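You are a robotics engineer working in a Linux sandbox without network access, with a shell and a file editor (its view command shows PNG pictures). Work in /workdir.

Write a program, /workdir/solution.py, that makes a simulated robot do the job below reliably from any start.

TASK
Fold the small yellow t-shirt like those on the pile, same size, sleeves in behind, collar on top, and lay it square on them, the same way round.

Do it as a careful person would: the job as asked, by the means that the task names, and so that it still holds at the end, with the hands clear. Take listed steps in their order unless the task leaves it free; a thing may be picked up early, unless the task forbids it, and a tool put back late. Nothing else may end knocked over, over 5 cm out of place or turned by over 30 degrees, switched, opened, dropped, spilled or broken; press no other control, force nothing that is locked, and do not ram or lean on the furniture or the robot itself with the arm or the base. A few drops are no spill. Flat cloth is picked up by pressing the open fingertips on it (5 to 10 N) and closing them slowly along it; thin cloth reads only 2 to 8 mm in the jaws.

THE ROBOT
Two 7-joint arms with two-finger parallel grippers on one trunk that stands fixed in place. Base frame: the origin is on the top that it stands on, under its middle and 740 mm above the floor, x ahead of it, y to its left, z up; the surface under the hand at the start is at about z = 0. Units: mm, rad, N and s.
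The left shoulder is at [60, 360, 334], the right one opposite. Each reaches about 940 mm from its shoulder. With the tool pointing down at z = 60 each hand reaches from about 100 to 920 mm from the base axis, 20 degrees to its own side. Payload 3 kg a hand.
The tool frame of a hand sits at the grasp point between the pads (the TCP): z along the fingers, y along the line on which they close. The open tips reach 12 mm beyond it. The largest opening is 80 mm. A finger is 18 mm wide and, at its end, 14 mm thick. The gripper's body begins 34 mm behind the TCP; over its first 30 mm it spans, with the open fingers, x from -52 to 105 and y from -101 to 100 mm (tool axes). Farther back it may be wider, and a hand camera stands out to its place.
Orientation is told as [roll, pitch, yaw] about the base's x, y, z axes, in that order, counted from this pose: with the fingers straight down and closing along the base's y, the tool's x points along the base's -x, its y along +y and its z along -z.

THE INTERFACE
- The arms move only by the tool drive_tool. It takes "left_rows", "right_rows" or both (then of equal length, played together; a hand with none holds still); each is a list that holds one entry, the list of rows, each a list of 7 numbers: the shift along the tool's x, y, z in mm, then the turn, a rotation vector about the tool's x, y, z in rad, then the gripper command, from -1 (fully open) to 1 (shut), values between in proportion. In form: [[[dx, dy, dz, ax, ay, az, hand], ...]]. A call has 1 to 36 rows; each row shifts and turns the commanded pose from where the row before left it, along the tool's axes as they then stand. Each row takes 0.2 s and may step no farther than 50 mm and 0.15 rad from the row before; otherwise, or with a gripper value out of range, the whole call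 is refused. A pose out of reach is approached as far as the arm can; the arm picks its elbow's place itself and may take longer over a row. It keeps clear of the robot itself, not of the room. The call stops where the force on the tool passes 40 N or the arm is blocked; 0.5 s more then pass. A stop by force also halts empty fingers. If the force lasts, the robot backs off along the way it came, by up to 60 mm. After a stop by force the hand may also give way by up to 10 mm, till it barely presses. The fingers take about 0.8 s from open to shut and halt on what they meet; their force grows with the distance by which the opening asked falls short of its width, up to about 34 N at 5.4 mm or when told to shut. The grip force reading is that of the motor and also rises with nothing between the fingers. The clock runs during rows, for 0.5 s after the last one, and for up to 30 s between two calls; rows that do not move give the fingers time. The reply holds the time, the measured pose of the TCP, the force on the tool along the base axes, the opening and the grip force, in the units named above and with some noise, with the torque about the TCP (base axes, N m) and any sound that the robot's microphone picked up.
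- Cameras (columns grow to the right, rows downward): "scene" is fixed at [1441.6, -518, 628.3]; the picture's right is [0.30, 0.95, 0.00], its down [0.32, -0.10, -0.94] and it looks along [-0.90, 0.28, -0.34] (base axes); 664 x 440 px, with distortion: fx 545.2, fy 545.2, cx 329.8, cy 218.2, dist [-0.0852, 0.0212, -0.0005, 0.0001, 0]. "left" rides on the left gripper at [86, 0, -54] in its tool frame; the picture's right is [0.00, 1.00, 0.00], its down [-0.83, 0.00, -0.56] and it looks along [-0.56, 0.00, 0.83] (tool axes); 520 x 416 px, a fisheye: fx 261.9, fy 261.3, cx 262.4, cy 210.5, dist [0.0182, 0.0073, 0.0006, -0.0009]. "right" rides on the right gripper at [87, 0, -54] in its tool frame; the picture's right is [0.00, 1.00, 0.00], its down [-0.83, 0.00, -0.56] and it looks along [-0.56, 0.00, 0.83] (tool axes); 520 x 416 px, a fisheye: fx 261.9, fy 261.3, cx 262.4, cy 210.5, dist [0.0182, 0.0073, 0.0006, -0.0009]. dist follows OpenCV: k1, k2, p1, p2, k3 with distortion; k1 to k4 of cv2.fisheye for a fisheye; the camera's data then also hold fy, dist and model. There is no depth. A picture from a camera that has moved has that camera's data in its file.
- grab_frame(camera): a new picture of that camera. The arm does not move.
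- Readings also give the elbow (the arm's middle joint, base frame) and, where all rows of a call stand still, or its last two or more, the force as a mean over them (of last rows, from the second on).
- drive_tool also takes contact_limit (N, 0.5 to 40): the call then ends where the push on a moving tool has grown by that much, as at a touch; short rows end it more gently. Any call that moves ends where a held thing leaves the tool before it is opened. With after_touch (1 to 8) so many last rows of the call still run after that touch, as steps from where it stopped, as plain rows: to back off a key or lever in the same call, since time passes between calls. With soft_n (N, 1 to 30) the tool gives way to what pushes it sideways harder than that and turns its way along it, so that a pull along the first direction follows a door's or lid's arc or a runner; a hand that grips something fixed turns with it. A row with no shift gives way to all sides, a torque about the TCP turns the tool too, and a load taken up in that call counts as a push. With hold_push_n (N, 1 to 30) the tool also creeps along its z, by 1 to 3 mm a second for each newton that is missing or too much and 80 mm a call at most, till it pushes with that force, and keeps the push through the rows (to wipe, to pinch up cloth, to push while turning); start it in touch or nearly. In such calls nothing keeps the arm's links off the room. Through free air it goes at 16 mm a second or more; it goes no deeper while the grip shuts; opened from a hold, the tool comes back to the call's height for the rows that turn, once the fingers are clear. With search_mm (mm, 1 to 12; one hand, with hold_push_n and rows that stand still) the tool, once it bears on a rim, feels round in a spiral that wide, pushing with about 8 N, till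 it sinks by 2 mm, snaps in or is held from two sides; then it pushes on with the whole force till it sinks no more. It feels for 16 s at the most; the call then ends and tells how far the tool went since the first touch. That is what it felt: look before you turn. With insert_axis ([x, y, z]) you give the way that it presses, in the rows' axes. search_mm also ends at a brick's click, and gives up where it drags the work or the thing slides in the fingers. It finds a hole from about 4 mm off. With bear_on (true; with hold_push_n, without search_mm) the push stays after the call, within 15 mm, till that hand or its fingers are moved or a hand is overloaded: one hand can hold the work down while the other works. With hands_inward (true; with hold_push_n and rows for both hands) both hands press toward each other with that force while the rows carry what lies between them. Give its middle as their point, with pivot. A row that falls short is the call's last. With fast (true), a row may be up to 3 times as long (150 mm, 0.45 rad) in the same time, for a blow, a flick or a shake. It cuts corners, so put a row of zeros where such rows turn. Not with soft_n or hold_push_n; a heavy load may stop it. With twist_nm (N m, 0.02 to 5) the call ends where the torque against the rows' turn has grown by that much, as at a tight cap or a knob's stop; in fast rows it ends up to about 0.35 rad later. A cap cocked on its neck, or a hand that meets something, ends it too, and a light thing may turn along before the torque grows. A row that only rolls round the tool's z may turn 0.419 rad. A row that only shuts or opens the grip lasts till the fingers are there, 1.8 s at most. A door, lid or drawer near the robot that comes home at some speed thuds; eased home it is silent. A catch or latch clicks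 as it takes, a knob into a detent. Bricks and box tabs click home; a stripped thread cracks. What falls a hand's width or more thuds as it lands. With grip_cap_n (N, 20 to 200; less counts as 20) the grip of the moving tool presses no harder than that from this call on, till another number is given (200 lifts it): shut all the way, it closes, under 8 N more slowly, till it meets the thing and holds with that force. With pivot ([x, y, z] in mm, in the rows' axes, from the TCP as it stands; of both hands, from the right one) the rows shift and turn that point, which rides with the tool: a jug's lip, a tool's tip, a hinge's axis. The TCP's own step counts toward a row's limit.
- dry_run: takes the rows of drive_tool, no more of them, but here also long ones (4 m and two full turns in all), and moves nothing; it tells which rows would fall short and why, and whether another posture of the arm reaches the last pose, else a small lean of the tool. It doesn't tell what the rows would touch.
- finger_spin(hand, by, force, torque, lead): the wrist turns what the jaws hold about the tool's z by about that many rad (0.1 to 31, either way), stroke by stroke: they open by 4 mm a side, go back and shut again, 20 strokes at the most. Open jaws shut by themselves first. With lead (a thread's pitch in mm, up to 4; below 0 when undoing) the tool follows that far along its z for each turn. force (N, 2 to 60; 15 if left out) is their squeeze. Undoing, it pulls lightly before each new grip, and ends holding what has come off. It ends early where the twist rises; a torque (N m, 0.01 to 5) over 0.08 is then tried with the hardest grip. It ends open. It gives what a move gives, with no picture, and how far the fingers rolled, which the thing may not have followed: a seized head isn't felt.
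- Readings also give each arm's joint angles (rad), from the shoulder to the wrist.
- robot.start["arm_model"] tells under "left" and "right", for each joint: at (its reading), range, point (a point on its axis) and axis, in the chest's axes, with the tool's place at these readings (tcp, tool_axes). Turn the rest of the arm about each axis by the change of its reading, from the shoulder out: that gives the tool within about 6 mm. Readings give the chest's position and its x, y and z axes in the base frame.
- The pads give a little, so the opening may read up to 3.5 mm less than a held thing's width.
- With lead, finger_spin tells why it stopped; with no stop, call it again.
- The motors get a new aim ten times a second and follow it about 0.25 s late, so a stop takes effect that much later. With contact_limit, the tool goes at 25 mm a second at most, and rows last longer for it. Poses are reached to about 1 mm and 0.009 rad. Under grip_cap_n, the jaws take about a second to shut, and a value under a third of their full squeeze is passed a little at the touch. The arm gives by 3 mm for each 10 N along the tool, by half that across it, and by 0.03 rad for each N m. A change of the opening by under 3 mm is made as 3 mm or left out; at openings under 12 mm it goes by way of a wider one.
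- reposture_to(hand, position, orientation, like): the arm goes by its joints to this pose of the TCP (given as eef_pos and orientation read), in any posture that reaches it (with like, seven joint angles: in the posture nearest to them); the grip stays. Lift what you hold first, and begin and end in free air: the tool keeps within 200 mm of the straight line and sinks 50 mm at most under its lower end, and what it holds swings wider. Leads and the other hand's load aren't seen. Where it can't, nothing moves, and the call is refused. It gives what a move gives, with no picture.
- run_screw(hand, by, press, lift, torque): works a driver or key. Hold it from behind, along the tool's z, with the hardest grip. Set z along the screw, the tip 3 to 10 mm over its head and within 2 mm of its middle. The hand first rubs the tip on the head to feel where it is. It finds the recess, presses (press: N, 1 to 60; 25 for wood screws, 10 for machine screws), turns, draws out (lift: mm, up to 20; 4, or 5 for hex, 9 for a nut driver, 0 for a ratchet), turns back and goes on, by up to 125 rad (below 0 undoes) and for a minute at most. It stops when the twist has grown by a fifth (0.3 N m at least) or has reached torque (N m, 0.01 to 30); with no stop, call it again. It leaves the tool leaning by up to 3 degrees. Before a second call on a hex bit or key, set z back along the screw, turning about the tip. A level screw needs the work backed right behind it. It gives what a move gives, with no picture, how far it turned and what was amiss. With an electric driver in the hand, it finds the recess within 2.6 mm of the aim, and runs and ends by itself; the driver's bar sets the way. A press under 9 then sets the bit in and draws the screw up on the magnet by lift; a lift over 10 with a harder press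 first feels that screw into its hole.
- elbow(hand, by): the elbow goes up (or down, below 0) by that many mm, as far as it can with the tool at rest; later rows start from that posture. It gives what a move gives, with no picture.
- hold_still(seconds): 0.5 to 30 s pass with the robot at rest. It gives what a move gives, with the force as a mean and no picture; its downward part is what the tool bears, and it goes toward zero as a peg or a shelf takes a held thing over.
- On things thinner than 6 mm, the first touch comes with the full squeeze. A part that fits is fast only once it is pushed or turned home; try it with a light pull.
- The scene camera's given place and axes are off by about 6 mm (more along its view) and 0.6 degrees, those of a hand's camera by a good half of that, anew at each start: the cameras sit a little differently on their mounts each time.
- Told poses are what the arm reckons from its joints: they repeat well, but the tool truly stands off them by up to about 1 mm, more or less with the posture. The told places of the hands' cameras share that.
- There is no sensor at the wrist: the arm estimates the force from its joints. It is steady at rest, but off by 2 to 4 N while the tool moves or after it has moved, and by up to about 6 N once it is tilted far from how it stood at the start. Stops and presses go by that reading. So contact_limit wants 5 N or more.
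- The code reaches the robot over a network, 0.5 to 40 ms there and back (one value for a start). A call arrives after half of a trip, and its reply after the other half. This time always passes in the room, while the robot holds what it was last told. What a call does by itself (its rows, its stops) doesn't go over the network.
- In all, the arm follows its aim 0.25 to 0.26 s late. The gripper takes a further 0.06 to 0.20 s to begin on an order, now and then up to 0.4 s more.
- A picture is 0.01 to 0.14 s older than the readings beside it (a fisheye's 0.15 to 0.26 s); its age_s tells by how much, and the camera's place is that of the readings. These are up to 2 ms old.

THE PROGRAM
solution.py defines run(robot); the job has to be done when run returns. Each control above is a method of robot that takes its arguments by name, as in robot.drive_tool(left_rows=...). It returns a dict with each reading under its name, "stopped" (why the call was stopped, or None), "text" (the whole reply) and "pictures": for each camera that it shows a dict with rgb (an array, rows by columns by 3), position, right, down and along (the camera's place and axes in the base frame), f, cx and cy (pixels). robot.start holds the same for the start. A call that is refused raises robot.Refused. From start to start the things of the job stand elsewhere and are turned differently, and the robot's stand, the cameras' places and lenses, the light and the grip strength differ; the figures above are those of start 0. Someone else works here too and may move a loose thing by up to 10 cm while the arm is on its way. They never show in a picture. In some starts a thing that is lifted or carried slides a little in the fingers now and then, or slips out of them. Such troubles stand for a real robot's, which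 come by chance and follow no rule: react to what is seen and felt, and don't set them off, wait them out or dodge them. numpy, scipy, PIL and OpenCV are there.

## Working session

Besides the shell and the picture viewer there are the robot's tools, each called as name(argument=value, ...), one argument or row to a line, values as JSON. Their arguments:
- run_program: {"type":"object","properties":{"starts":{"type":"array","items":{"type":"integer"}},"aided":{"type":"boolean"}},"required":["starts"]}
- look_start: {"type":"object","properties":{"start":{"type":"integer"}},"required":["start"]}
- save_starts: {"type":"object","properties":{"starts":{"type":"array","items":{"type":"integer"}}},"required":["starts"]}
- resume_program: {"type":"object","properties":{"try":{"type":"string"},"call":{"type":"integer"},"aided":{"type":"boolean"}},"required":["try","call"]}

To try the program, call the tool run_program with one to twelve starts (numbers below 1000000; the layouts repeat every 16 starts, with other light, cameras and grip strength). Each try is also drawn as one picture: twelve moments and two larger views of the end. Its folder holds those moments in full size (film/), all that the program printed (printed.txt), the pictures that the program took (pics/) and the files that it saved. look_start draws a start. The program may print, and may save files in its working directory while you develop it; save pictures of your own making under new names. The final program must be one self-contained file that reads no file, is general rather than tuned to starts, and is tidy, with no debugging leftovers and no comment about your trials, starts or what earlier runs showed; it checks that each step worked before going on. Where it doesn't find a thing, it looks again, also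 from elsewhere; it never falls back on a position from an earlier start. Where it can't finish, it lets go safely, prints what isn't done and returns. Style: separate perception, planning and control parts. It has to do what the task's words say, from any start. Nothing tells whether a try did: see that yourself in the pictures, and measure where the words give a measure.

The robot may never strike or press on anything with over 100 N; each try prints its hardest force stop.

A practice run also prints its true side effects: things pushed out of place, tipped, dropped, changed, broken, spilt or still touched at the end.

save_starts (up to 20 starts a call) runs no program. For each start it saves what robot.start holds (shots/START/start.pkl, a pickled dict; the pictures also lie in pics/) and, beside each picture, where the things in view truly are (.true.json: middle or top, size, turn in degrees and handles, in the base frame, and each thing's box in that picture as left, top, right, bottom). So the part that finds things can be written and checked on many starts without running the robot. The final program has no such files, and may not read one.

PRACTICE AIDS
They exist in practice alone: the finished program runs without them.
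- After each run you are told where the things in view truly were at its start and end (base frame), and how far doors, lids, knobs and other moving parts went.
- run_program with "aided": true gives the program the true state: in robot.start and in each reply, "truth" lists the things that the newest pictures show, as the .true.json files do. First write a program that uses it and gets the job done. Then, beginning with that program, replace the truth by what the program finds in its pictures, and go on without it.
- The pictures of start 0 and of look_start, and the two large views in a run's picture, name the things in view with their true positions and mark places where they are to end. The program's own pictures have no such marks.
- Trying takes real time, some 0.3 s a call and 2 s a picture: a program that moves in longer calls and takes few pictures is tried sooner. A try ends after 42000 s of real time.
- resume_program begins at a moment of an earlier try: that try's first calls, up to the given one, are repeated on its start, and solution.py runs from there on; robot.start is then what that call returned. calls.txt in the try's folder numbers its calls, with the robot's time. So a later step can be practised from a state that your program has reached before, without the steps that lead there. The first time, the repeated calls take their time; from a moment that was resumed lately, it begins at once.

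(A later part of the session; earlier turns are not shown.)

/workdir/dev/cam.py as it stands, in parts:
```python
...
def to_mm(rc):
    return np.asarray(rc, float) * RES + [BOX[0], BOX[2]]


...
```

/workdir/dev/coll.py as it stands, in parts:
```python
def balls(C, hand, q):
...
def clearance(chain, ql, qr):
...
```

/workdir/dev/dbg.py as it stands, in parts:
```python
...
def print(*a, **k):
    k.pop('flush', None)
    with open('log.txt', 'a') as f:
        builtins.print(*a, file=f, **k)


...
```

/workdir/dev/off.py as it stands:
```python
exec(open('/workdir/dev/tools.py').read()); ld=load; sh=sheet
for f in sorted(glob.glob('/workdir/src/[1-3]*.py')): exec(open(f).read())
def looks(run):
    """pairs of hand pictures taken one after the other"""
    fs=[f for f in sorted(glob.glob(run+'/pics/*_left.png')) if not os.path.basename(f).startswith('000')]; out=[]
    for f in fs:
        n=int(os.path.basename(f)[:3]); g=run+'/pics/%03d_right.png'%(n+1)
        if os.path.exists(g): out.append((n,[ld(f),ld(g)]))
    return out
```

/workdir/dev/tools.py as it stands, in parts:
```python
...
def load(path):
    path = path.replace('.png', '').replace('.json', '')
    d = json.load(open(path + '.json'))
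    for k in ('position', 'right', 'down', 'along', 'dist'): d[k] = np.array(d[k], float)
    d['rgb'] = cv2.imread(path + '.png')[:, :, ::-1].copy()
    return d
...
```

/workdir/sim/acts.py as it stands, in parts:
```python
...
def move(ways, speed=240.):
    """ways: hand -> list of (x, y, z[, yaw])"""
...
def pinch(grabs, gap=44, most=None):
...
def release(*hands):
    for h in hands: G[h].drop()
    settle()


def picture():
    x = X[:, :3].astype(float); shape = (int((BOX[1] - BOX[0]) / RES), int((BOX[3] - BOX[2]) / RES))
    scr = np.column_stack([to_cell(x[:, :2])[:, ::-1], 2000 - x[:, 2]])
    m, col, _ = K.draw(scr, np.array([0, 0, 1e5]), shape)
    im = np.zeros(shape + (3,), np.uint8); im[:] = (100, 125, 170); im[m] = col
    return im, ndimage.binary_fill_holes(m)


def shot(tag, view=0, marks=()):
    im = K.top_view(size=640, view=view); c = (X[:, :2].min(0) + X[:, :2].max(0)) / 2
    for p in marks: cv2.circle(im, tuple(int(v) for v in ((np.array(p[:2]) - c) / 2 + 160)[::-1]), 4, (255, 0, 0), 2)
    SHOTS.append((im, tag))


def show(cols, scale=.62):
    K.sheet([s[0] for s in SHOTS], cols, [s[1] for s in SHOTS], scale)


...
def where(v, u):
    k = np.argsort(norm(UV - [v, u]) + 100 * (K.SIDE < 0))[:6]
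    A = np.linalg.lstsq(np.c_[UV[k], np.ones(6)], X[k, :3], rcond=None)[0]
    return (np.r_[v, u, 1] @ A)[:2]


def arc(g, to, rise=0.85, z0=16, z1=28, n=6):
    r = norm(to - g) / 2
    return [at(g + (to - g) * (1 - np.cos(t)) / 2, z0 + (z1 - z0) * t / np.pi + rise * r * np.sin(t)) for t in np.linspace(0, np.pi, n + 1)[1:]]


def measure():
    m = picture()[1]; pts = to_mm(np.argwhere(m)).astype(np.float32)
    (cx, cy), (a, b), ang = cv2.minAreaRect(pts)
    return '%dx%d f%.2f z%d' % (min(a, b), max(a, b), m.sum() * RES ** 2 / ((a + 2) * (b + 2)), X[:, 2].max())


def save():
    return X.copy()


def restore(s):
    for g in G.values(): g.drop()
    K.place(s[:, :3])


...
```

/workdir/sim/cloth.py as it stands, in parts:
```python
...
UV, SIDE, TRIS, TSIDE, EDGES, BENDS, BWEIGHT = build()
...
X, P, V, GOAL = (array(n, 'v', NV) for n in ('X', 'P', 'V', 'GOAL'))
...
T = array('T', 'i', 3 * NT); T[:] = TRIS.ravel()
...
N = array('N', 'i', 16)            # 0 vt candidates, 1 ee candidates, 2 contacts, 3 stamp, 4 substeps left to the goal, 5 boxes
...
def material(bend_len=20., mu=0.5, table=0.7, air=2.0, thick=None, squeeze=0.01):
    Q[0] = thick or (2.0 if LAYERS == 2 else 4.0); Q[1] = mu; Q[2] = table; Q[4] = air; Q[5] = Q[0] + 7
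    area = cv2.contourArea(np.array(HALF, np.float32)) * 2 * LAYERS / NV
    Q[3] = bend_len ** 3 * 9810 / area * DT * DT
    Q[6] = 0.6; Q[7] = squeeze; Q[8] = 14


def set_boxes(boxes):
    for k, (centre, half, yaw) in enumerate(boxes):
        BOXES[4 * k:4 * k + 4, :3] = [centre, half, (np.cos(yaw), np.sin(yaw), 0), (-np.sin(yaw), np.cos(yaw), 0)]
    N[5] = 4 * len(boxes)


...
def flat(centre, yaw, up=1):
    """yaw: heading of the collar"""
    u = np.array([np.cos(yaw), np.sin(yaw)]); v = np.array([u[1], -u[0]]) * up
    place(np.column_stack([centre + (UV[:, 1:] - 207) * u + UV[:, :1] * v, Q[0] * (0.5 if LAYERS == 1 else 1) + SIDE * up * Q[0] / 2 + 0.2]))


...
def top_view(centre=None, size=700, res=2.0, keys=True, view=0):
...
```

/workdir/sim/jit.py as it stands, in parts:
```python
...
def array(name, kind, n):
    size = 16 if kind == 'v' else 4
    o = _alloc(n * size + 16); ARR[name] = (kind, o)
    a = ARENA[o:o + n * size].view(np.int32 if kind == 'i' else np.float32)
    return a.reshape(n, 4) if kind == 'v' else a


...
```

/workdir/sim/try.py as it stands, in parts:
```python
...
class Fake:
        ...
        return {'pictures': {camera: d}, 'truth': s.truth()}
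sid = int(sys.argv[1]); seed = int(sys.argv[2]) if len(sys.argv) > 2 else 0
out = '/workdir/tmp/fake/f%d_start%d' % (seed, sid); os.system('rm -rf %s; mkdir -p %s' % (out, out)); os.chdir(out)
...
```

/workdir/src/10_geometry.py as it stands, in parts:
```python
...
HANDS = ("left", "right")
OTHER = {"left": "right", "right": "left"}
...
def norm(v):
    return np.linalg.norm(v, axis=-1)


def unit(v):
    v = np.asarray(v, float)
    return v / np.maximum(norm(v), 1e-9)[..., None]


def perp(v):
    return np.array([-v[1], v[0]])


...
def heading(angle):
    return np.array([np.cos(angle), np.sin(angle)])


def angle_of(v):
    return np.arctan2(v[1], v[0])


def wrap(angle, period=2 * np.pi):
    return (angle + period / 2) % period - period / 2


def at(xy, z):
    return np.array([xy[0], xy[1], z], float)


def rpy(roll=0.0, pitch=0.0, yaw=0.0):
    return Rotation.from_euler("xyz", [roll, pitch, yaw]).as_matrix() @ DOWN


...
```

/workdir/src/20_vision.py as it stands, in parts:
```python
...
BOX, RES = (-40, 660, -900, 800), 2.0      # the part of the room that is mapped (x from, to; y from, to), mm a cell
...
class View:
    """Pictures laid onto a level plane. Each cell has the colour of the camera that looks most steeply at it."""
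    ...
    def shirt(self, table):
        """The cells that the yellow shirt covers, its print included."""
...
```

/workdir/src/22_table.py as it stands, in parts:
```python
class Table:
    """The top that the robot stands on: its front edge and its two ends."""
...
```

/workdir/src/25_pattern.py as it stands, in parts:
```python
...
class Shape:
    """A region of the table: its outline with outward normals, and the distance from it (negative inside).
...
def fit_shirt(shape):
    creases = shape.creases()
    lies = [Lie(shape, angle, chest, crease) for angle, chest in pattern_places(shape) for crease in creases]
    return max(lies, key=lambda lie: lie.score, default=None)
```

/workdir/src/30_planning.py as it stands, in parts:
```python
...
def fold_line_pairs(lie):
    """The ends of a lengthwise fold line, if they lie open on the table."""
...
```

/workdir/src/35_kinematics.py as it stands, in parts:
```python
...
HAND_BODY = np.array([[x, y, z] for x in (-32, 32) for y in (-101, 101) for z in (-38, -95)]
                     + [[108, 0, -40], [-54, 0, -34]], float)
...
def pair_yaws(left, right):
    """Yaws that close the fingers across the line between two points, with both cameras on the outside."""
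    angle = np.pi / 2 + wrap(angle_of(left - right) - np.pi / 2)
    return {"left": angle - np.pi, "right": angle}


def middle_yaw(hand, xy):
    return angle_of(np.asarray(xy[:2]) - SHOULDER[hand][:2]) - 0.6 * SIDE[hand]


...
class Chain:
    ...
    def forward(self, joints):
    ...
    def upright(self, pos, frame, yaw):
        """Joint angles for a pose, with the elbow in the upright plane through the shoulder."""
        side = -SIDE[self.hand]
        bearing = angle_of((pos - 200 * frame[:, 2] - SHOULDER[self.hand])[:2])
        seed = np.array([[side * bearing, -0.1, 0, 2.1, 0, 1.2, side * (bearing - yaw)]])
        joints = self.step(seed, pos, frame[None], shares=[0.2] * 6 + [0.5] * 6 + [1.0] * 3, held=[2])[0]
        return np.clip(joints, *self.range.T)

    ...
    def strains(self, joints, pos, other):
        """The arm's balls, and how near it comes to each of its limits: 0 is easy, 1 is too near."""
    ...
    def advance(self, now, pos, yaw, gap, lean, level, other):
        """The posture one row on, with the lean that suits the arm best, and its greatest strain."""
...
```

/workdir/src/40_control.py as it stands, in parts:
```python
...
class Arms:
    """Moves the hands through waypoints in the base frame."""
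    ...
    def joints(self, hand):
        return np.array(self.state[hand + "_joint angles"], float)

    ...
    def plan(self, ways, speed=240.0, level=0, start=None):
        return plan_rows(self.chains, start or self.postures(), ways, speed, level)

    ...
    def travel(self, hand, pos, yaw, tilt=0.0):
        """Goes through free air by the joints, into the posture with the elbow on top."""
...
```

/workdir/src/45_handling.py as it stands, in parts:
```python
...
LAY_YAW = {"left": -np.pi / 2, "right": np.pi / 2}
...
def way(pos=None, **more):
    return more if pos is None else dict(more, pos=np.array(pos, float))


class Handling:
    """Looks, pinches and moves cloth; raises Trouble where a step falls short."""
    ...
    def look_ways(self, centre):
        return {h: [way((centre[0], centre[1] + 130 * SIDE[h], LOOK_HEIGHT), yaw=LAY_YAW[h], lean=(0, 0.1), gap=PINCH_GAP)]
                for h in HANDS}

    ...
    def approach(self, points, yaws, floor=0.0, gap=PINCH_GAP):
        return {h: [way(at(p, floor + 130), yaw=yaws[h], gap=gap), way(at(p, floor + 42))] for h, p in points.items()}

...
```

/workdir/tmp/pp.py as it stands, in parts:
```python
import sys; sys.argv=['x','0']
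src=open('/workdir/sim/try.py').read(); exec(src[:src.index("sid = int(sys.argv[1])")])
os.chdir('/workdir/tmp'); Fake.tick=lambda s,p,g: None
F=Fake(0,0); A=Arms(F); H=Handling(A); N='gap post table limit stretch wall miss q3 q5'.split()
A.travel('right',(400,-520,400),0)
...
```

View /workdir/tmp/a.png

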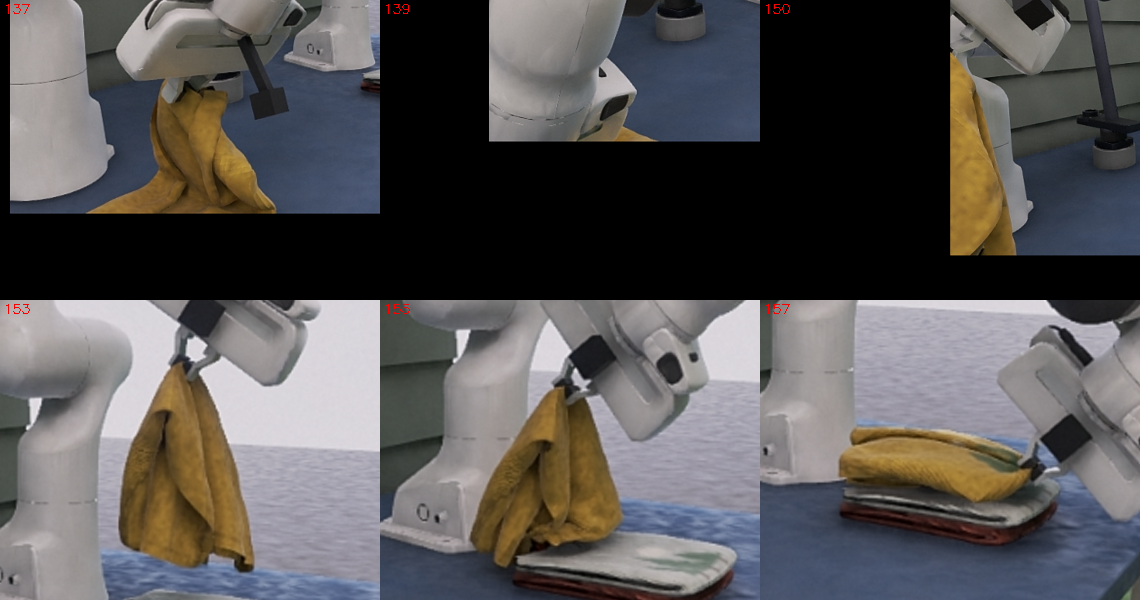

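```bash
cd /workdir; sed -n 330,388p sim/cloth.py; sed -n 401,541p sim/cloth.py
```

```text
                X[j] += d * (b * W[j])
                X[l] += d * (c * W[l])
                X[m] += d * (e * W[m])
        for i in range(NV):
            x = X[i]
            if W[i] > 0.0:
                for k in range(0, N[5], 4):
                    r = x - BOXES[k]
                    half = BOXES[k + 1]
                    if r.z < half.z + h:
                        a = dot(r, BOXES[k + 2])
                        b = dot(r, BOXES[k + 3])
                        rad = Q[8]
                        c = max(abs(a) - half.x + rad, 0.0) / (a + 1e-9) * abs(a)
                        e = max(abs(b) - half.y + rad, 0.0) / (b + 1e-9) * abs(b)
                        n = BOXES[k + 2] * c + BOXES[k + 3] * e + vec(0., 0., 1.) * max(r.z - half.z + rad, 1e-3)
                        c = sqrt(sq(n))
                        pen = rad + h * 0.5 - c
                        if pen > 0.0:
                            n = n / c
                            pen = min(pen, 1.0)
                            r = x - P[i]
                            r -= n * dot(r, n)
                            x += n * pen - r * min(1.0, Q[2] * pen / sqrt(sq(r) + 1e-12))
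                X[i] = x
            V[i] = (x - P[i]) / DT


def material(bend_len=20., mu=0.5, table=0.7, air=2.0, thick=None, squeeze=0.01):
    Q[0] = thick or (2.0 if LAYERS == 2 else 4.0); Q[1] = mu; Q[2] = table; Q[4] = air; Q[5] = Q[0] + 7
    area = cv2.contourArea(np.array(HALF, np.float32)) * 2 * LAYERS / NV
    Q[3] = bend_len ** 3 * 9810 / area * DT * DT
    Q[6] = 0.6; Q[7] = squeeze; Q[8] = 14


def set_boxes(boxes):
    for k, (centre, half, yaw) in enumerate(boxes):
        BOXES[4 * k:4 * k + 4, :3] = [centre, half, (np.cos(yaw), np.sin(yaw), 0), (-np.sin(yaw), np.cos(yaw), 0)]
    N[5] = 4 * len(boxes)


def advance(blocks):
    """blocks of 20 ms; pinned points arrive at GOAL at the end"""
    N[4] = 20 * blocks
    for b in range(blocks):
        boxes()
        ax = int(np.argmax(np.ptp(X[:, :3], axis=0)))
        order = np.r_[np.argsort(LO[:NE, ax]), NE + np.argsort(LO[NE:, ax])]
        SLO[:], SHI[:] = LO[order], HI[order]; KLO[:], KHI[:] = SLO[:, ax], SHI[:, ax]
        order[NE:] -= NE; ORD[:] = order
        broad()
        for k in range(5):
            narrow(); steps()


def place(points):
    X[:] = 0; X[:, :3] = points; V[:] = 0; W[:] = 1; N[3] += 5



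# ---- drawing
MAXPX = 850 * 440
SCR = array('SCR', 'v', NV); ZB = array('ZB', 'f', MAXPX); TID = array('TID', 'i', MAXPX); BARY = array('BARY', 'v', MAXPX); DIM = array('DIM', 'i', 2)


@kernel
def raster():
    for t in range(NT):
        a = SCR[T[3 * t]]
        b = SCR[T[3 * t + 1]]
        c = SCR[T[3 * t + 2]]
        lo = min(min(a, b), c)
        hi = max(max(a, b), c)
        if lo.z < 0.0:
            continue
        e1 = b - a
        e2 = c - a
        det = e1.x * e2.y - e1.y * e2.x
        if abs(det) < 1e-4:
            continue
        x0 = int(max(lo.x, 0.0))
        x1 = int(min(hi.x + 1.0, float(DIM[1])))
        y1 = int(min(hi.y + 1.0, float(DIM[0])))
        for y in range(int(max(lo.y, 0.0)), y1):
            ry = float(y) - a.y
            for x in range(x0, x1):
                rx = float(x) - a.x
                wb = (rx * e2.y - ry * e2.x) / det
                wc = (e1.x * ry - e1.y * rx) / det
                if wb >= -0.001 and wc >= -0.001 and wb + wc <= 1.001:
                    z = a.z + wb * e1.z + wc * e2.z
                    p = y * DIM[1] + x
                    if z < ZB[p]:
                        ZB[p] = z
                        TID[p] = t
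                        BARY[p] = vec(1., 0., 0.) * (1.0 - wb - wc) + vec(0., 1., 0.) * wb + vec(0., 0., 1.) * wc


TEX = np.zeros((2, 430, 480, 3), np.float32); TEX[:] = (200, 160, 45)
for cx, top_u in ((-24, 278), (0, 292), (24, 270)):
    cv2.fillConvexPoly(TEX[0], np.array([[240 + cx - 19, 218], [240 + cx + 19, 218], [240 + cx, top_u]]), (70, 115, 65))
cv2.circle(TEX[0], (240 + 30, 305), 15, (225, 220, 205), -1)


def draw(screen, eye, shape):
    """screen: (column, row, depth) of each vertex. Gives mask, colours and depths of the cloth's pixels."""
    n = shape[0] * shape[1]; SCR[:, :3] = screen; DIM[:] = shape; ZB[:n] = 1e9; raster()
    m = ZB[:n] < 1e9; t = TID[:n][m]; w = BARY[:n, :3][m]
    x = X[:, :3].astype(float); fn = np.cross(x[TRIS[:, 1]] - x[TRIS[:, 0]], x[TRIS[:, 2]] - x[TRIS[:, 0]]); fn /= np.linalg.norm(fn, axis=1)[:, None] + 1e-9
    outer = ((eye - x[TRIS[:, 0]]) * fn).sum(1) > 0
    vn = np.zeros((NV, 3))
    for i in range(3): np.add.at(vn, TRIS[:, i], fn * TSIDE[:, None])
    vn /= np.linalg.norm(vn, axis=1)[:, None] + 1e-9
    pn = (vn[TRIS[t]] * w[:, :, None]).sum(1) * (TSIDE * np.where(outer, 1, -1))[t][:, None]
    uv = (UV[TRIS[t]] * w[:, :, None]).sum(1)
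    col = TEX[np.where(outer[t] & (TSIDE[t] > 0), 0, 1), np.clip(uv[:, 1], 0, 429).astype(int), np.clip(uv[:, 0] + 240, 0, 479).astype(int)]
    depth = np.where(m, ZB[:n], 0).reshape(shape).astype(np.float32); mm = m.reshape(shape).astype(np.float32)
    soft = cv2.GaussianBlur(depth, (0, 0), 2.5) / (cv2.GaussianBlur(mm, (0, 0), 2.5) + 1e-6)
    dark = np.clip(1 - 0.09 * np.maximum(depth - soft, 0), 0.55, 1).ravel()[m]
    return m.reshape(shape), col * ((0.6 + 0.42 * np.clip(pn @ [0.3, 0.3, 0.9], 0, 1)) * dark)[:, None], ZB[:n][m].copy()


def top_view(centre=None, size=700, res=2.0, keys=True, view=0):
    x = X[:, :3].astype(float)
    if view: x = x[:, [2, 1, 0]] * [-1, 1, 1]
    c = (x.min(0) + x.max(0))[:2] / 2 if centre is None else np.array(centre); n = int(size / res)
    scr = np.column_stack([(x[:, 1] - c[1]) / res + n / 2, (x[:, 0] - c[0]) / res + n / 2, 2000 - x[:, 2]])
    m, col, _ = draw(scr, np.array([1e5, 0, 0] if view else [0, 0, 1e5]), (n, n))
    im = np.zeros((n, n, 3), np.uint8); im[:] = (100, 125, 170); im[m] = col
    if keys:
        for k, name in zip(KEYS, ('H1', 'H2', 'S1', 'S2', 'N')):
            p = tuple(int(v) for v in scr[k, :2]); cv2.circle(im, p, 2, (0, 0, 0), -1); cv2.putText(im, name, p, 0, 0.4, (0, 0, 0), 1)
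    return im


def sheet(ims, cols, labels=None, scale=1.0, out='/workdir/tmp/a.png'):
    ims = [cv2.resize(i, None, fx=scale, fy=scale, interpolation=cv2.INTER_AREA) for i in ims]
    h, w = max(i.shape[0] for i in ims), max(i.shape[1] for i in ims); S = np.zeros((-(-len(ims) // cols) * h, cols * w, 3), np.uint8)
    for n, i in enumerate(ims):
        r, c = divmod(n, cols); S[r * h:r * h + i.shape[0], c * w:c * w + i.shape[1]] = i
        if labels: cv2.putText(S, str(labels[n]), (c * w + 3, r * h + 13), 0, 0.42, (255, 255, 255), 1)
    cv2.imwrite(out, S[:, :, ::-1])


# ---- fingers
def layers_above(points):
    x = X[:, :3].astype(float); a, b, c = (x[TRIS[:, i]] for i in range(3))
    e1, e2 = b - a, c - a; det = e1[:, 0] * e2[:, 1] - e1[:, 1] * e2[:, 0] + 1e-9
    r = points[:, None] - a
    wb = (r[..., 0] * e2[:, 1] - r[..., 1] * e2[:, 0]) / det; wc = (e1[:, 0] * r[..., 1] - e1[:, 1] * r[..., 0]) / det
    return ((wb > 0) & (wc > 0) & (wb + wc < 1) & (wb * e1[:, 2] + wc * e2[:, 2] > r[..., 2] + 0.3)).sum(1)


def layers_at(xy, floor=-5.):
    return int(layers_above(np.array([[xy[0], xy[1], floor]]))[0])


class Grip:
    """Cloth points pinned to a tool frame (columns: across, closing, along the fingers)."""
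    def __init__(s): s.idx = np.zeros(0, int); s.local = np.zeros((0, 3)); s.layers = 0

    def take(s, pos, frame, gap, most=4):
        x = X[:, :3].astype(float); loc = (x - pos) @ frame
        near = np.flatnonzero((abs(loc[:, 0]) < 13) & (abs(loc[:, 1]) < gap / 2 + 3) & (W > 0) & (loc[:, 2] < 45) & (loc[:, 2] > -60))
        count = max(layers_at((pos + frame[:, 1] * k * gap / 2 + frame[:, 2] * 12)[:2]) for k in (-1, -.5, 0, .5, 1))
        if len(near) and count: near = near[layers_above(x[near]) < most]
        else: near = near[:0]
        s.idx, s.first = near, loc[near]; s.layers = min(count, most) if len(near) else 0
        s.last = s.first.copy()
        if len(near):
            c = s.first[:, 1]; depth = layers_above(x[near]); mid = (c.max() + c.min()) / 2; half = np.ptp(c) / 2
            s.last[:, 1] = np.clip((c - mid) * .25, -1, 1) * (1 + (s.layers - 1 - np.minimum(depth, s.layers - 1)) * 2.0)
            s.last[:, 2] = 10.5 - np.maximum(half - abs(c - mid), 0) * 0.85 - (s.layers - 1 - np.minimum(depth, s.layers - 1)) * 2.0
        W[near] = 0; s.local = s.first.copy()

    def shut(s, share):
        s.local = s.first + (s.last - s.first) * [share, share, np.sqrt(share)]

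    def aim(s, pos, frame):
        GOAL[s.idx, :3] = pos + s.local @ frame.T

    def drop(s):
        W[s.idx] = 1; s.idx = s.idx[:0]; s.local = s.local[:0]; s.layers = 0

    def where(s):
        return UV[s.idx].mean(0) if len(s.idx) else None


def strain():
    return (np.linalg.norm(X[EDGES[:, 0], :3] - X[EDGES[:, 1], :3], axis=1) / L[::2] - 1)


def crumple(rng, centre=(330, -100)):
    flat(np.array([0., 0.]), rng.uniform(0, 6.3), rng.choice([-1, 1]))
    k = rng.integers(NV); idx = np.flatnonzero(np.linalg.norm(UV - UV[k], axis=1) < 18); W[idx] = 0; GOAL[:] = X
    GOAL[idx, 2] += 520; advance(70); advance(15)
    for n in range(4):
        GOAL[idx, :3] += np.r_[rng.normal(0, 35, 2), -115]; advance(22)
    W[:] = 1; advance(50)
    X[:, :2] += np.array(centre) - (X[:, :2].min(0) + X[:, :2].max(0)) / 2; V[:] = 0
```

```bash
cd /workdir/sim; cat > t5.py <<'E'
import acts
from acts import *
t0=time.time()
def strip(mat):
    K.material(*mat); K.set_boxes([((-500,0,-20),(1000,3000,20),0)])
    K.flat(np.array([260.,-370]),-np.pi/2,1); K.advance(5)
    far=np.sign(UV[np.argmax(X[:,0]),0])
    a,b=where(far*96,14),where(far*96,383)
    pinch({'left':(a,1.57),'right':(b,1.57)},36)
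    D=a[1]-b[1]-2; yh=-165; xo=560
    L=lambda x,z:(x,yh,z); R=lambda x,z:(x,yh-D,z)
    path=[(a[0]+20,120),(430,380),(xo,340),(xo,270),(330,110),(230,50),(190,22)]
    move({'left':[L(*p) for p in path],'right':[R(*p) for p in path]},190); release('left','right')
    gh,gs=where(-far*137,15),where(-far*182,328); v=unit(where(-far*100,200)-where(0,200))
    pinch({'left':(gh,1.57),'right':(gs,1.57)},36)
    move({'left':arc(gh,gh-v*2*(137-106)),'right':arc(gs,gs-v*2*(182-106))},130); release('left','right')
    K.set_boxes([((0,0,-20),(3000,3000,20),0)])
def frame():
    u=unit(where(0,300)-where(0,50)); v=perp(u); P=to_mm(np.argwhere(picture()[1])); return u,v,np.percentile(P@u,[.5,99.5]),np.percentile(P@v,[1,99])
def both(g,u,path,speed=150):
    move({h:[at(p+u*s,z) for s,z in path] for h,p in g.items()},speed)
if __name__=='__main__':
  for mat in ((12,.5,.7),(17,.6,.7),(23,.7,.8)):
    strip(mat); shot('strip '+measure()); s=save(); u,v,U,V_=frame(); yaw=angle_of(u)-np.pi/2
    # S1
    g={h:u*(U[1]-30)+v*x for h,x in zip(HANDS,(V_[0]+20,V_[1]-20))}
    pinch({h:(p,yaw) for h,p in g.items()},most=4)
    both(g,u,[(-30,120),(-150,300),(-300,440),(-300,440)],200); K.advance(40)
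    X0=save(); im=K.top_view(size=640); SHOTS.append((im,'hang top'))
    both(g,u,[(-300,410),(-200,330),(-110,235),(-170,150),(-270,70),(-315,28)]); release(*HANDS); shot('S1 '+measure())
    # L by two hands, S2, S3
    restore(s); g={h:u*(U[0]+14)+v*x for h,x in zip(HANDS,(V_[0]+22,V_[1]-22))}
    pinch({h:(p,yaw) for h,p in g.items()},most=4)
    move({h:arc(p,p+u*2*(186-14),.7,16,34) for h,p in g.items()},150); release(*HANDS); shot('L '+measure()); s=save()
    P=to_mm(np.argwhere(picture()[1])); U=np.percentile(P@u,[.5,99.5])
    g={h:u*(U[1]-32)+v*x for h,x in zip(HANDS,(V_[0]+22,V_[1]-22))}
    pinch({h:(p,yaw) for h,p in g.items()},most=12)
    both(g,u,[(-20,90),(-90,190),(-170,270),(-170,270),(-170,215),(-300,120),(-380,60),(-420,30)]); release(*HANDS); shot('S2 '+measure())
    restore(s); g={h:u*(U[0]+14)+v*x for h,x in zip(HANDS,(V_[0]+22,V_[1]-22))}
    pinch({h:(p,yaw) for h,p in g.items()},most=12)
    both(g,u,[(20,90),(90,190),(170,270),(170,270),(170,215),(300,120),(380,60),(420,30)]); release(*HANDS); shot('S3 '+measure())
  print(time.time()-t0); show(6,.62)
E
LAYERS=2 python3 t5.py
```

```text
51.47299337387085
```

View /workdir/tmp/a.png

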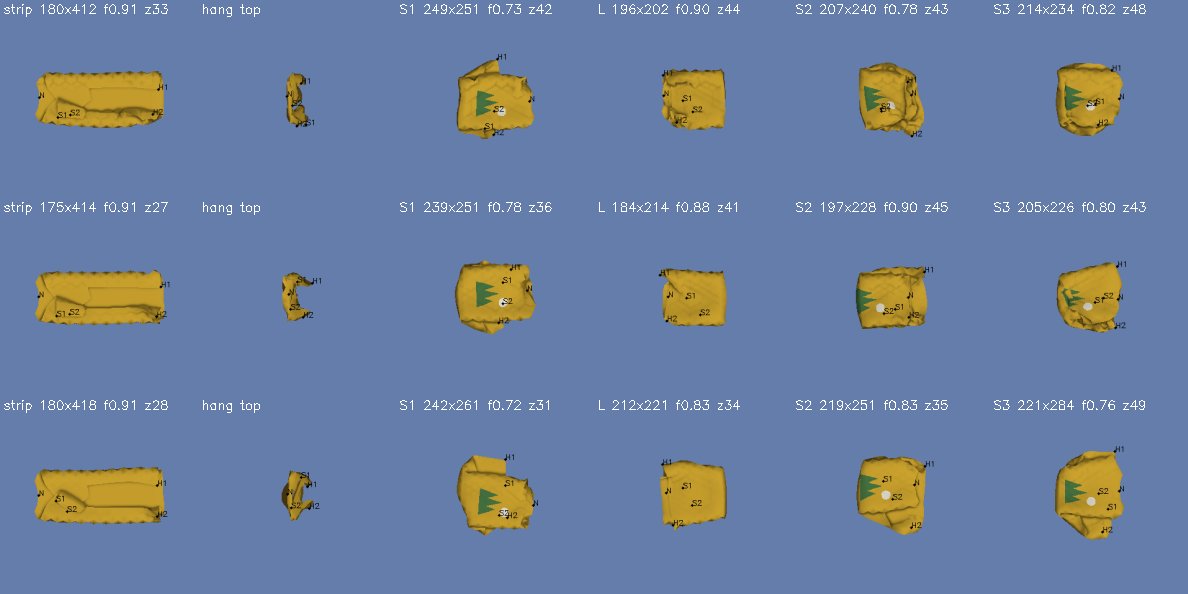

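```bash
cd /workdir; cat dev/coll.py; python3 - <<'E'
import pickle,numpy as np
s=pickle.load(open('/workdir/shots/0/start.pkl','rb'))
for k,v in s['arm_model']['left'].items(): print(k,v)
E
cat > tmp/pq.py <<'E'
import sys; sys.argv=['x','0']
src=open('/workdir/sim/try.py').read(); exec(src[:src.index("sid = int(sys.argv[1])")])
os.chdir('/workdir/tmp'); Fake.tick=lambda s,p,g: None
F=Fake(0,0); A=Arms(F); H=Handling(A); N='gap post table limit stretch wall miss q3 q5'.split()
for ang in (0,30,150,180):
  builtins.print('pair angle',ang)
  for x in (290,340):
    out=[]
    for y in (-350,-250,-150,-50,50,150):
        mid=np.array([x,y]); d=heading(np.radians(ang))*70; g={'left':mid+d,'right':mid-d}
        for h in HANDS: A.travel(h,H.look_ways((340,y))[h][0]['pos'],LAY_YAW[h],.1)
        ways=H.approach(g,pair_yaws(**g)); rows,s=A.plan({h:ways[h]+[way(at(g[h],24))] for h in HANDS},level=1)
        S=np.array([[A.chains[h].strains(r.joints[None],r.pos,o)[1][0] for r,o in zip(rows[h],rows[OTHER[h]])] for h in HANDS]); j,i,k=np.unravel_index(S.argmax(),S.shape)
        out.append('%4d %s%s %.1f/%.1f c%d'%(y,'lr'[j],N[k][:4],S.max(),s,min(clearance(A.chains,a.joints,b.joints) for a,b in zip(*rows.values()))[0]))
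    builtins.print(x,' |'.join(out))
E
LAYERS=1 python3 tmp/pq.py
```

```text
def balls(C, hand, q):
    p, f, pts, ax = (v[0] for v in C.forward(np.array(q)[None]))
    S = SHOULDER[hand]
    def foot(i, j):   # point on axis i nearest to axis j
        A = np.array([ax[i], -ax[j]]).T; t = np.linalg.lstsq(A, pts[j] - pts[i], rcond=None)[0]; return pts[i] + t[0] * ax[i]
    up = foot(2, 3); el = foot(3, 2); fo = foot(4, 3); wr = foot(4, 5); j7 = foot(6, 5)
    out = []
    def seg(a, b, r, n, name): out.extend((a + (b - a) * t, r, name) for t in np.linspace(0, 1, n))
    seg(S * [1, 1, 0], S, 72, 7, 'base'); seg(S - 60 * ax[1], S + 60 * ax[1], 62, 3, 'shoulder'); seg(S, up, 62, 7, 'upper')
    seg(el - 45 * ax[3], el + 45 * ax[3], 60, 3, 'elbow'); seg(fo, wr, 60, 9, 'fore'); inw = ax[5] * (1 if hand == 'right' else -1); seg(wr - 10 * inw, wr + 75 * inw, 50, 3, 'wrist'); seg(wr + 80 * inw, wr + 60 * inw + 0.4 * (fo - wr), 38, 3, 'fore'); seg(wr, j7, 50, 2, 'wrist')
    seg(j7 - 35 * f[:, 2], p - 125 * f[:, 2], 48, 4, 'link7')
    seg(p - 68 * f[:, 2] - 72 * f[:, 1], p - 68 * f[:, 2] + 72 * f[:, 1], 34, 5, 'hand'); seg(p - 60 * f[:, 2] + 85 * f[:, 0], p - 60 * f[:, 2], 24, 3, 'cam'); seg(p, p - 30 * f[:, 2], 15, 2, 'finger')
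    return np.array([o[0] for o in out]), np.array([o[1] for o in out]), [o[2] for o in out]
def clearance(chain, ql, qr):
    a, ra, na = balls(chain['left'], 'left', ql); b, rb, nb = balls(chain['right'], 'right', qr)
    d = norm(a[:, None] - b[None]) - ra[:, None] - rb[None]; i, j = np.unravel_index(d.argmin(), d.shape)
    res = [(d[i, j], 'L' + na[i] + '-R' + nb[j])]
    for P, r, n, t in ((a, ra, na, 'L'), (b, rb, nb, 'R')):
        m = np.array([k in ('wrist', 'link7', 'hand', 'cam', 'finger') for k in n]); o = np.array([k in ('base', 'shoulder') for k in n])
        d = norm(P[m][:, None] - P[o][None]) - r[m][:, None] - r[o][None]; res.append((d.min(), t + 'own'))
        res.append(((norm(P[:, :2] - [-15, 0]) - r - np.where(P[:, 2] < 150, 45, 20)).min(), t + 'pole'))
    return min(res)
at [0.4667, 0.47281, 0.05707, 1.59314, -0.02915, 1.07704, 0.53145]
range [[-2.86234, 2.86234], [-1.72788, 1.72788], [-2.86234, 2.86234], [0.10472, 3.03687], [-2.86234, 2.86234], [-0.57596, 3.12414], [-3.64774, 2.07694]]
point [[60.0, 360.0, 0.0], [60.0, 360.0, 0.0], [188.5, 295.2, 281.4], [251.9, 258.0, 243.9], [578.2, 68.9, 134.3], [578.2, 68.9, 134.3], [654.0, 24.3, 27.2]]
axis [[0.0, 0.0, -1.0], [0.45, 0.893, 0.0], [-0.4067, 0.2049, -0.8903], [0.4946, 0.8687, -0.026], [-0.7588, 0.4463, 0.4745], [0.5068, 0.8621, -0.0004], [0.0007, 0.0001, 1.0]]
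slides [False, False, False, False, False, False, False]
tcp [653.9, 24.3, -72.8]
tool_axes [[-1.0, -0.0001, 0.0007], [-0.0001, 1.0, -0.0001], [-0.0007, -0.0001, -1.0]]
pair angle 0
290 -350 lgap 2.4/2.4 c-80 |-250 lgap 2.5/2.5 c-78 |-150 lgap 2.5/2.5 c-78 | -50 lgap 1.7/1.8 c-27 |  50 lgap 0.7/0.8 c11 | 150 lwall 0.4/0.5 c52
call 13 reposture [ 340. -220.  430.] [340.  20. 430.] ['clear -114 Lfore-Rfore']
340 -350 lgap 2.4/2.4 c-68 |-250 lgap 2.6/2.6 c-76 |-150 lgap 2.5/2.5 c-77 | -50 lgap 0.7/0.7 c27 |  50 lgap 0.7/0.9 c23 | 150 lwall 0.3/0.5 c58
pair angle 30
call 25 reposture [ 340. -220.  430.] [340.  20. 430.] ['clear -114 Lfore-Rfore']
290 -350 lgap 2.1/2.1 c-33 |-250 lgap 2.1/2.2 c-63 |-150 lgap 2.0/2.0 c-33 | -50 lgap 1.0/1.2 c13 |  50 lgap 0.6/0.7 c30 | 150 lwall 0.4/0.4 c59
call 37 reposture [ 340. -220.  430.] [340.  20. 430.] ['clear -114 Lfore-Rfore']
340 -350 rlimi 1.5/1.5 c8 |-250 lgap 2.0/2.0 c-31 |-150 lgap 1.4/1.5 c-4 | -50 lgap 0.9/1.0 c18 |  50 lgap 0.7/1.0 c27 | 150 lwall 0.3/0.4 c61
pair angle 150
call 49 reposture [ 340. -220.  430.] [340.  20. 430.] ['clear -114 Lfore-Rfore']
290 -350 lpost 1.5/1.5 c-9 |-250 rwall 0.8/0.8 c30 |-150 rwall 0.4/0.4 c57 | -50 lq5 0.6/0.6 c45 |  50 lgap 1.2/1.2 c3 | 150 lgap 2.2/2.4 c-59
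call 61 reposture [ 340. -220.  430.] [340.  20. 430.] ['clear -114 Lfore-Rfore']
340 -350 rwall 0.6/0.6 c12 |-250 rwall 0.7/0.7 c45 |-150 rwall 0.3/0.3 c57 | -50 lq5 0.5/0.5 c39 |  50 lgap 0.8/0.8 c25 | 150 lgap 1.6/1.6 c-13
pair angle 180
call 73 reposture [ 340. -220.  430.] [340.  20. 430.] ['clear -114 Lfore-Rfore']
290 -350 lpost 1.7/1.7 c-12 |-250 rwall 0.8/0.8 c29 |-150 lgap 0.5/0.5 c50 | -50 lgap 0.6/0.6 c23 |  50 lgap 1.6/1.7 c-22 | 150 lgap 2.4/2.4 c-85
call 85 reposture [ 340. -220.  430.] [340.  20. 430.] ['clear -114 Lfore-Rfore']
340 -350 lpost 1.7/1.7 c-4 |-250 rwall 0.7/0.7 c47 |-150 lgap 0.7/0.7 c39 | -50 rtabl 0.5/0.5 c32 |  50 lgap 1.7/1.7 c-23 | 150 lgap 2.5/2.5 c-86
```

```bash
cd /workdir; cat > tmp/t.py <<'E'
exec(open('/workdir/dev/off.py').read())
ims=[]
for run,k in (('016_start0',-1),('016_start0',-2),('016_start2',1),('016_start0',2)):
    n,p=looks('/workdir/runs/'+run)[k]; T=Table(512,-886,700); v=View(p); S=Shape(v.shirt(T),512); L=fit_shirt(S); print(n,L.score,fold_line_pairs(L))
    im=np.ascontiguousarray(v.rgb.astype(np.uint8)); cv2.polylines(im,[np.round((L.edge-[BOX[0],BOX[2]])[:,::-1]/RES).astype(np.int32)],True,(255,0,255),1); ims.append(im[65:290,145:425])
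sh(ims,2,scale=1.7)
E
python3 tmp/t.py; tail -n 2 runs/016_start0/calls.txt
```

```text
98 310.51023840263304 []
83 791.231687095841 []
11 -540.4133258929937 []
27 -697.5911731718802 []
77 140.8 s grab_frame
78 140.9 s grab_frame
```

View /workdir/tmp/a.png

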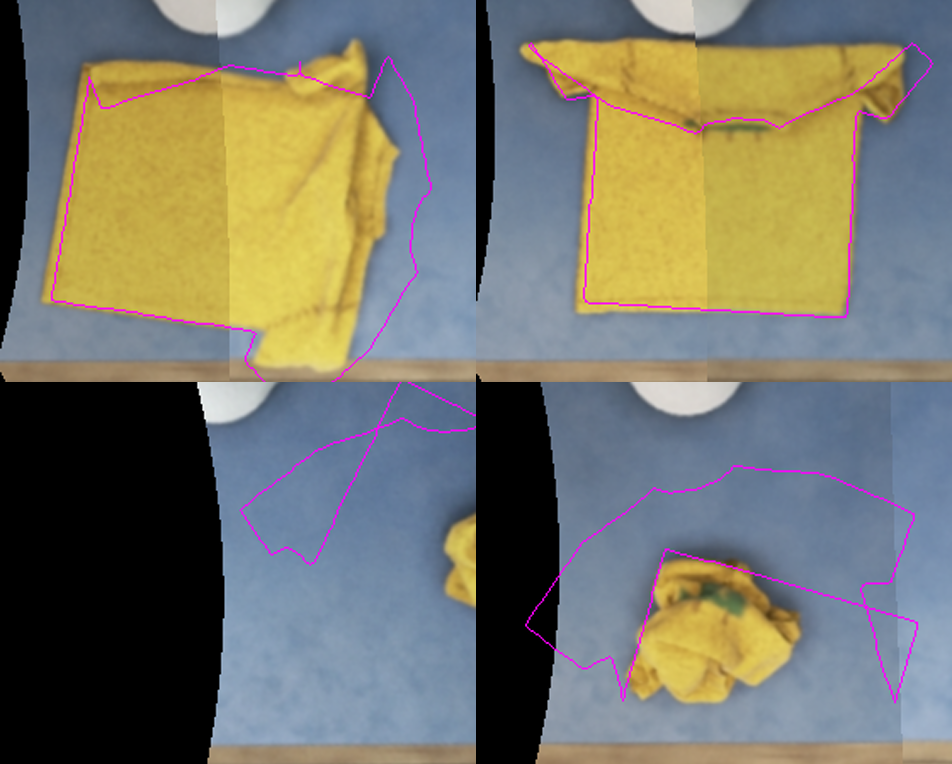

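```bash
cd /workdir; cat > tmp/pr.py <<'E'
import sys; sys.argv=['x','0']
src=open('/workdir/sim/try.py').read(); exec(src[:src.index("sid = int(sys.argv[1])")])
os.chdir('/workdir/tmp'); F=Fake(0,0); A=Arms(F); C=A.chains
def options(h,p,out,z,rolls=(0,)):
    res=[]
    for cam in (1,-1):
        yaw=angle_of(-out*cam); mid=middle_yaw(h,p); yaw=mid+wrap(yaw-mid)
        for lean in (-.4,-.2,0,.2,.35,.55,.75):
          for roll in rolls:
            R=rpy(yaw=yaw)@Rotation.from_rotvec([roll,-lean*cam,0]).as_matrix(); pos=at(p,z)
            if (pos+HAND_BODY@R.T)[:,2].min()<FLOOR(z): continue
            q=C[h].upright(pos,R,yaw); x,f,pts,ax=C[h].forward(q[None])
            if norm(x[0]-pos)>4 or Rotation.from_matrix(f[0].T@R).magnitude()>.03 or np.minimum(q-C[h].range[:,0],C[h].range[:,1]-q).min()<.06 or q[3]<.5 or pts[0,3,0]<-130: continue
            b,r,n=balls(C[h],h,q); m=np.array([k in ('wrist','link7','hand','cam','finger') for k in n]); o=np.array([k in ('base','shoulder') for k in n])
            own=min((norm(b[m][:,None]-b[o][None])-r[m][:,None]-r[o][None]).min(),(norm(b[:,:2]-[-15,0])-r-np.where(b[:,2]<150,45,20)).min())
            res.append((cam,lean,roll,b,r,own))
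    return res
FLOOR=lambda z: 10
def best(mid,ang,z=16,half=70,cams=None,rolls=(0,)):
    d=heading(np.radians(ang)); Lo=options('left',mid+d*half,d,z,rolls); Ro=options('right',mid-d*half,-d,z,rolls); top=(-99,'-')
    for l in Lo:
        for r in Ro:
            if cams and (l[0],r[0])!=cams: continue
            c=min((norm(l[3][:,None]-r[3][None])-l[4][:,None]-r[4][None]).min(),l[5],r[5]); c=min(c,60)-4*(abs(l[1])+abs(r[1])+abs(l[2])+abs(r[2]))
            if c>top[0]: top=(c,'%s%.1f%s%.1f'%('oi'[l[0]<0],l[1],'oi'[r[0]<0],r[1])+(' r%.1f %.1f'%(l[2],r[2]) if len(rolls)>1 else ''))
    return '%3d %-10s'%top
if __name__=='__main__':
  for cams in ((1,1),None):
   for ang in (180,160,0):
    builtins.print('angle',ang,'cams',cams)
    for x in (290,340):
        builtins.print(x,'|'.join('%d:'%y+best(np.array([x,y]),ang,cams=cams) for y in (-400,-350,-300,-130,0,50,100)))
E
LAYERS=1 python3 tmp/pr.py
```

```text
angle 180 cams (1, 1)
290 -400:-28 o-0.2o0.3 |-350:-18 o0.0o0.2  |-300:  0 o0.0o0.3  |-130: 30 o0.2o-0.2 |0: 11 o0.0o0.3  |50:  7 o0.0o0.3  |100:  4 o0.0o0.3  
340 -400: -6 o0.0o0.3  |-350: 11 o0.0o0.3  |-300: 31 o0.2o0.3  |-130: 37 o0.2o-0.2 |0: 11 o0.0o0.3  |50:  7 o0.0o0.3  |100:  5 o0.0o0.3  
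angle 160 cams (1, 1)
290 -400:-20 o0.2o0.0  |-350:  2 o0.2o0.2  |-300: 23 o0.2o-0.2 |-130: 40 o0.2o0.3  |0:  6 o0.0o0.3  |50:  3 o0.0o0.3  |100:-33 o-0.2o0.0 
340 -400: 13 o0.3o0.0  |-350: 41 o0.2o0.3  |-300: 57 o0.2o0.3  |-130: 53 o0.2o0.3  |0:  5 o0.0o0.3  |50:  3 o0.0o0.3  |100:  3 o0.0o0.3  
angle 0 cams (1, 1)
290 -400:-99 -         |-350:-99 -         |-300:-99 -         |-130:-45 o0.3o-0.2 |0: 11 o0.3o0.0  |50: 16 o0.3o0.0  |100: 25 o-0.2o0.2 
340 -400:-99 -         |-350:-99 -         |-300:-63 o0.0o-0.4 |-130:  4 o0.3o0.0  |0: 11 o0.3o0.0  |50: 19 o-0.2o0.2 |100: 32 o-0.2o0.2 
angle 180 cams None
290 -400:-20 o-0.2i0.6 |-350: -8 o-0.2i0.6 |-300: 17 i0.0o0.3  |-130: 51 o0.2i0.6  |0: 31 i0.6o0.3  |50: 28 o0.0i0.6  |100: 28 o0.0i0.6  
340 -400: -6 o0.0o0.3  |-350: 11 o0.0o0.3  |-300: 32 i0.2o0.3  |-130: 53 i0.6o0.3  |0: 33 i0.6o0.3  |50: 28 o0.0i0.6  |100: 28 o0.0i0.6  
angle 160 cams None
290 -400:-15 o-0.2i0.6 |-350: 10 i0.2o0.2  |-300: 28 o0.0i0.6  |-130: 51 o0.2i0.6  |0: 28 o0.0i0.6  |50: 28 o0.0i0.6  |100: 22 i0.6o0.3  
340 -400: 13 o0.3i0.0  |-350: 41 o0.2o0.3  |-300: 57 o0.2o0.3  |-130: 53 o0.2o0.3  |0: 28 o0.0i0.6  |50: 28 o0.0i0.6  |100: 28 o0.0i0.6  
angle 0 cams None
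290 -400:-99 -         |-350:-99 -         |-300:-99 -         |-130: 22 o0.3i0.6  |0: 31 o0.3i0.6  |50: 38 o0.3i0.6  |100: 51 i0.6o0.2  
340 -400:-99 -         |-350:-99 -         |-300:-63 i0.0i-0.4 |-130: 28 i0.6o0.0  |0: 33 o0.3i0.6  |50: 51 i0.6o0.2  |100: 51 i0.6o0.2  
```

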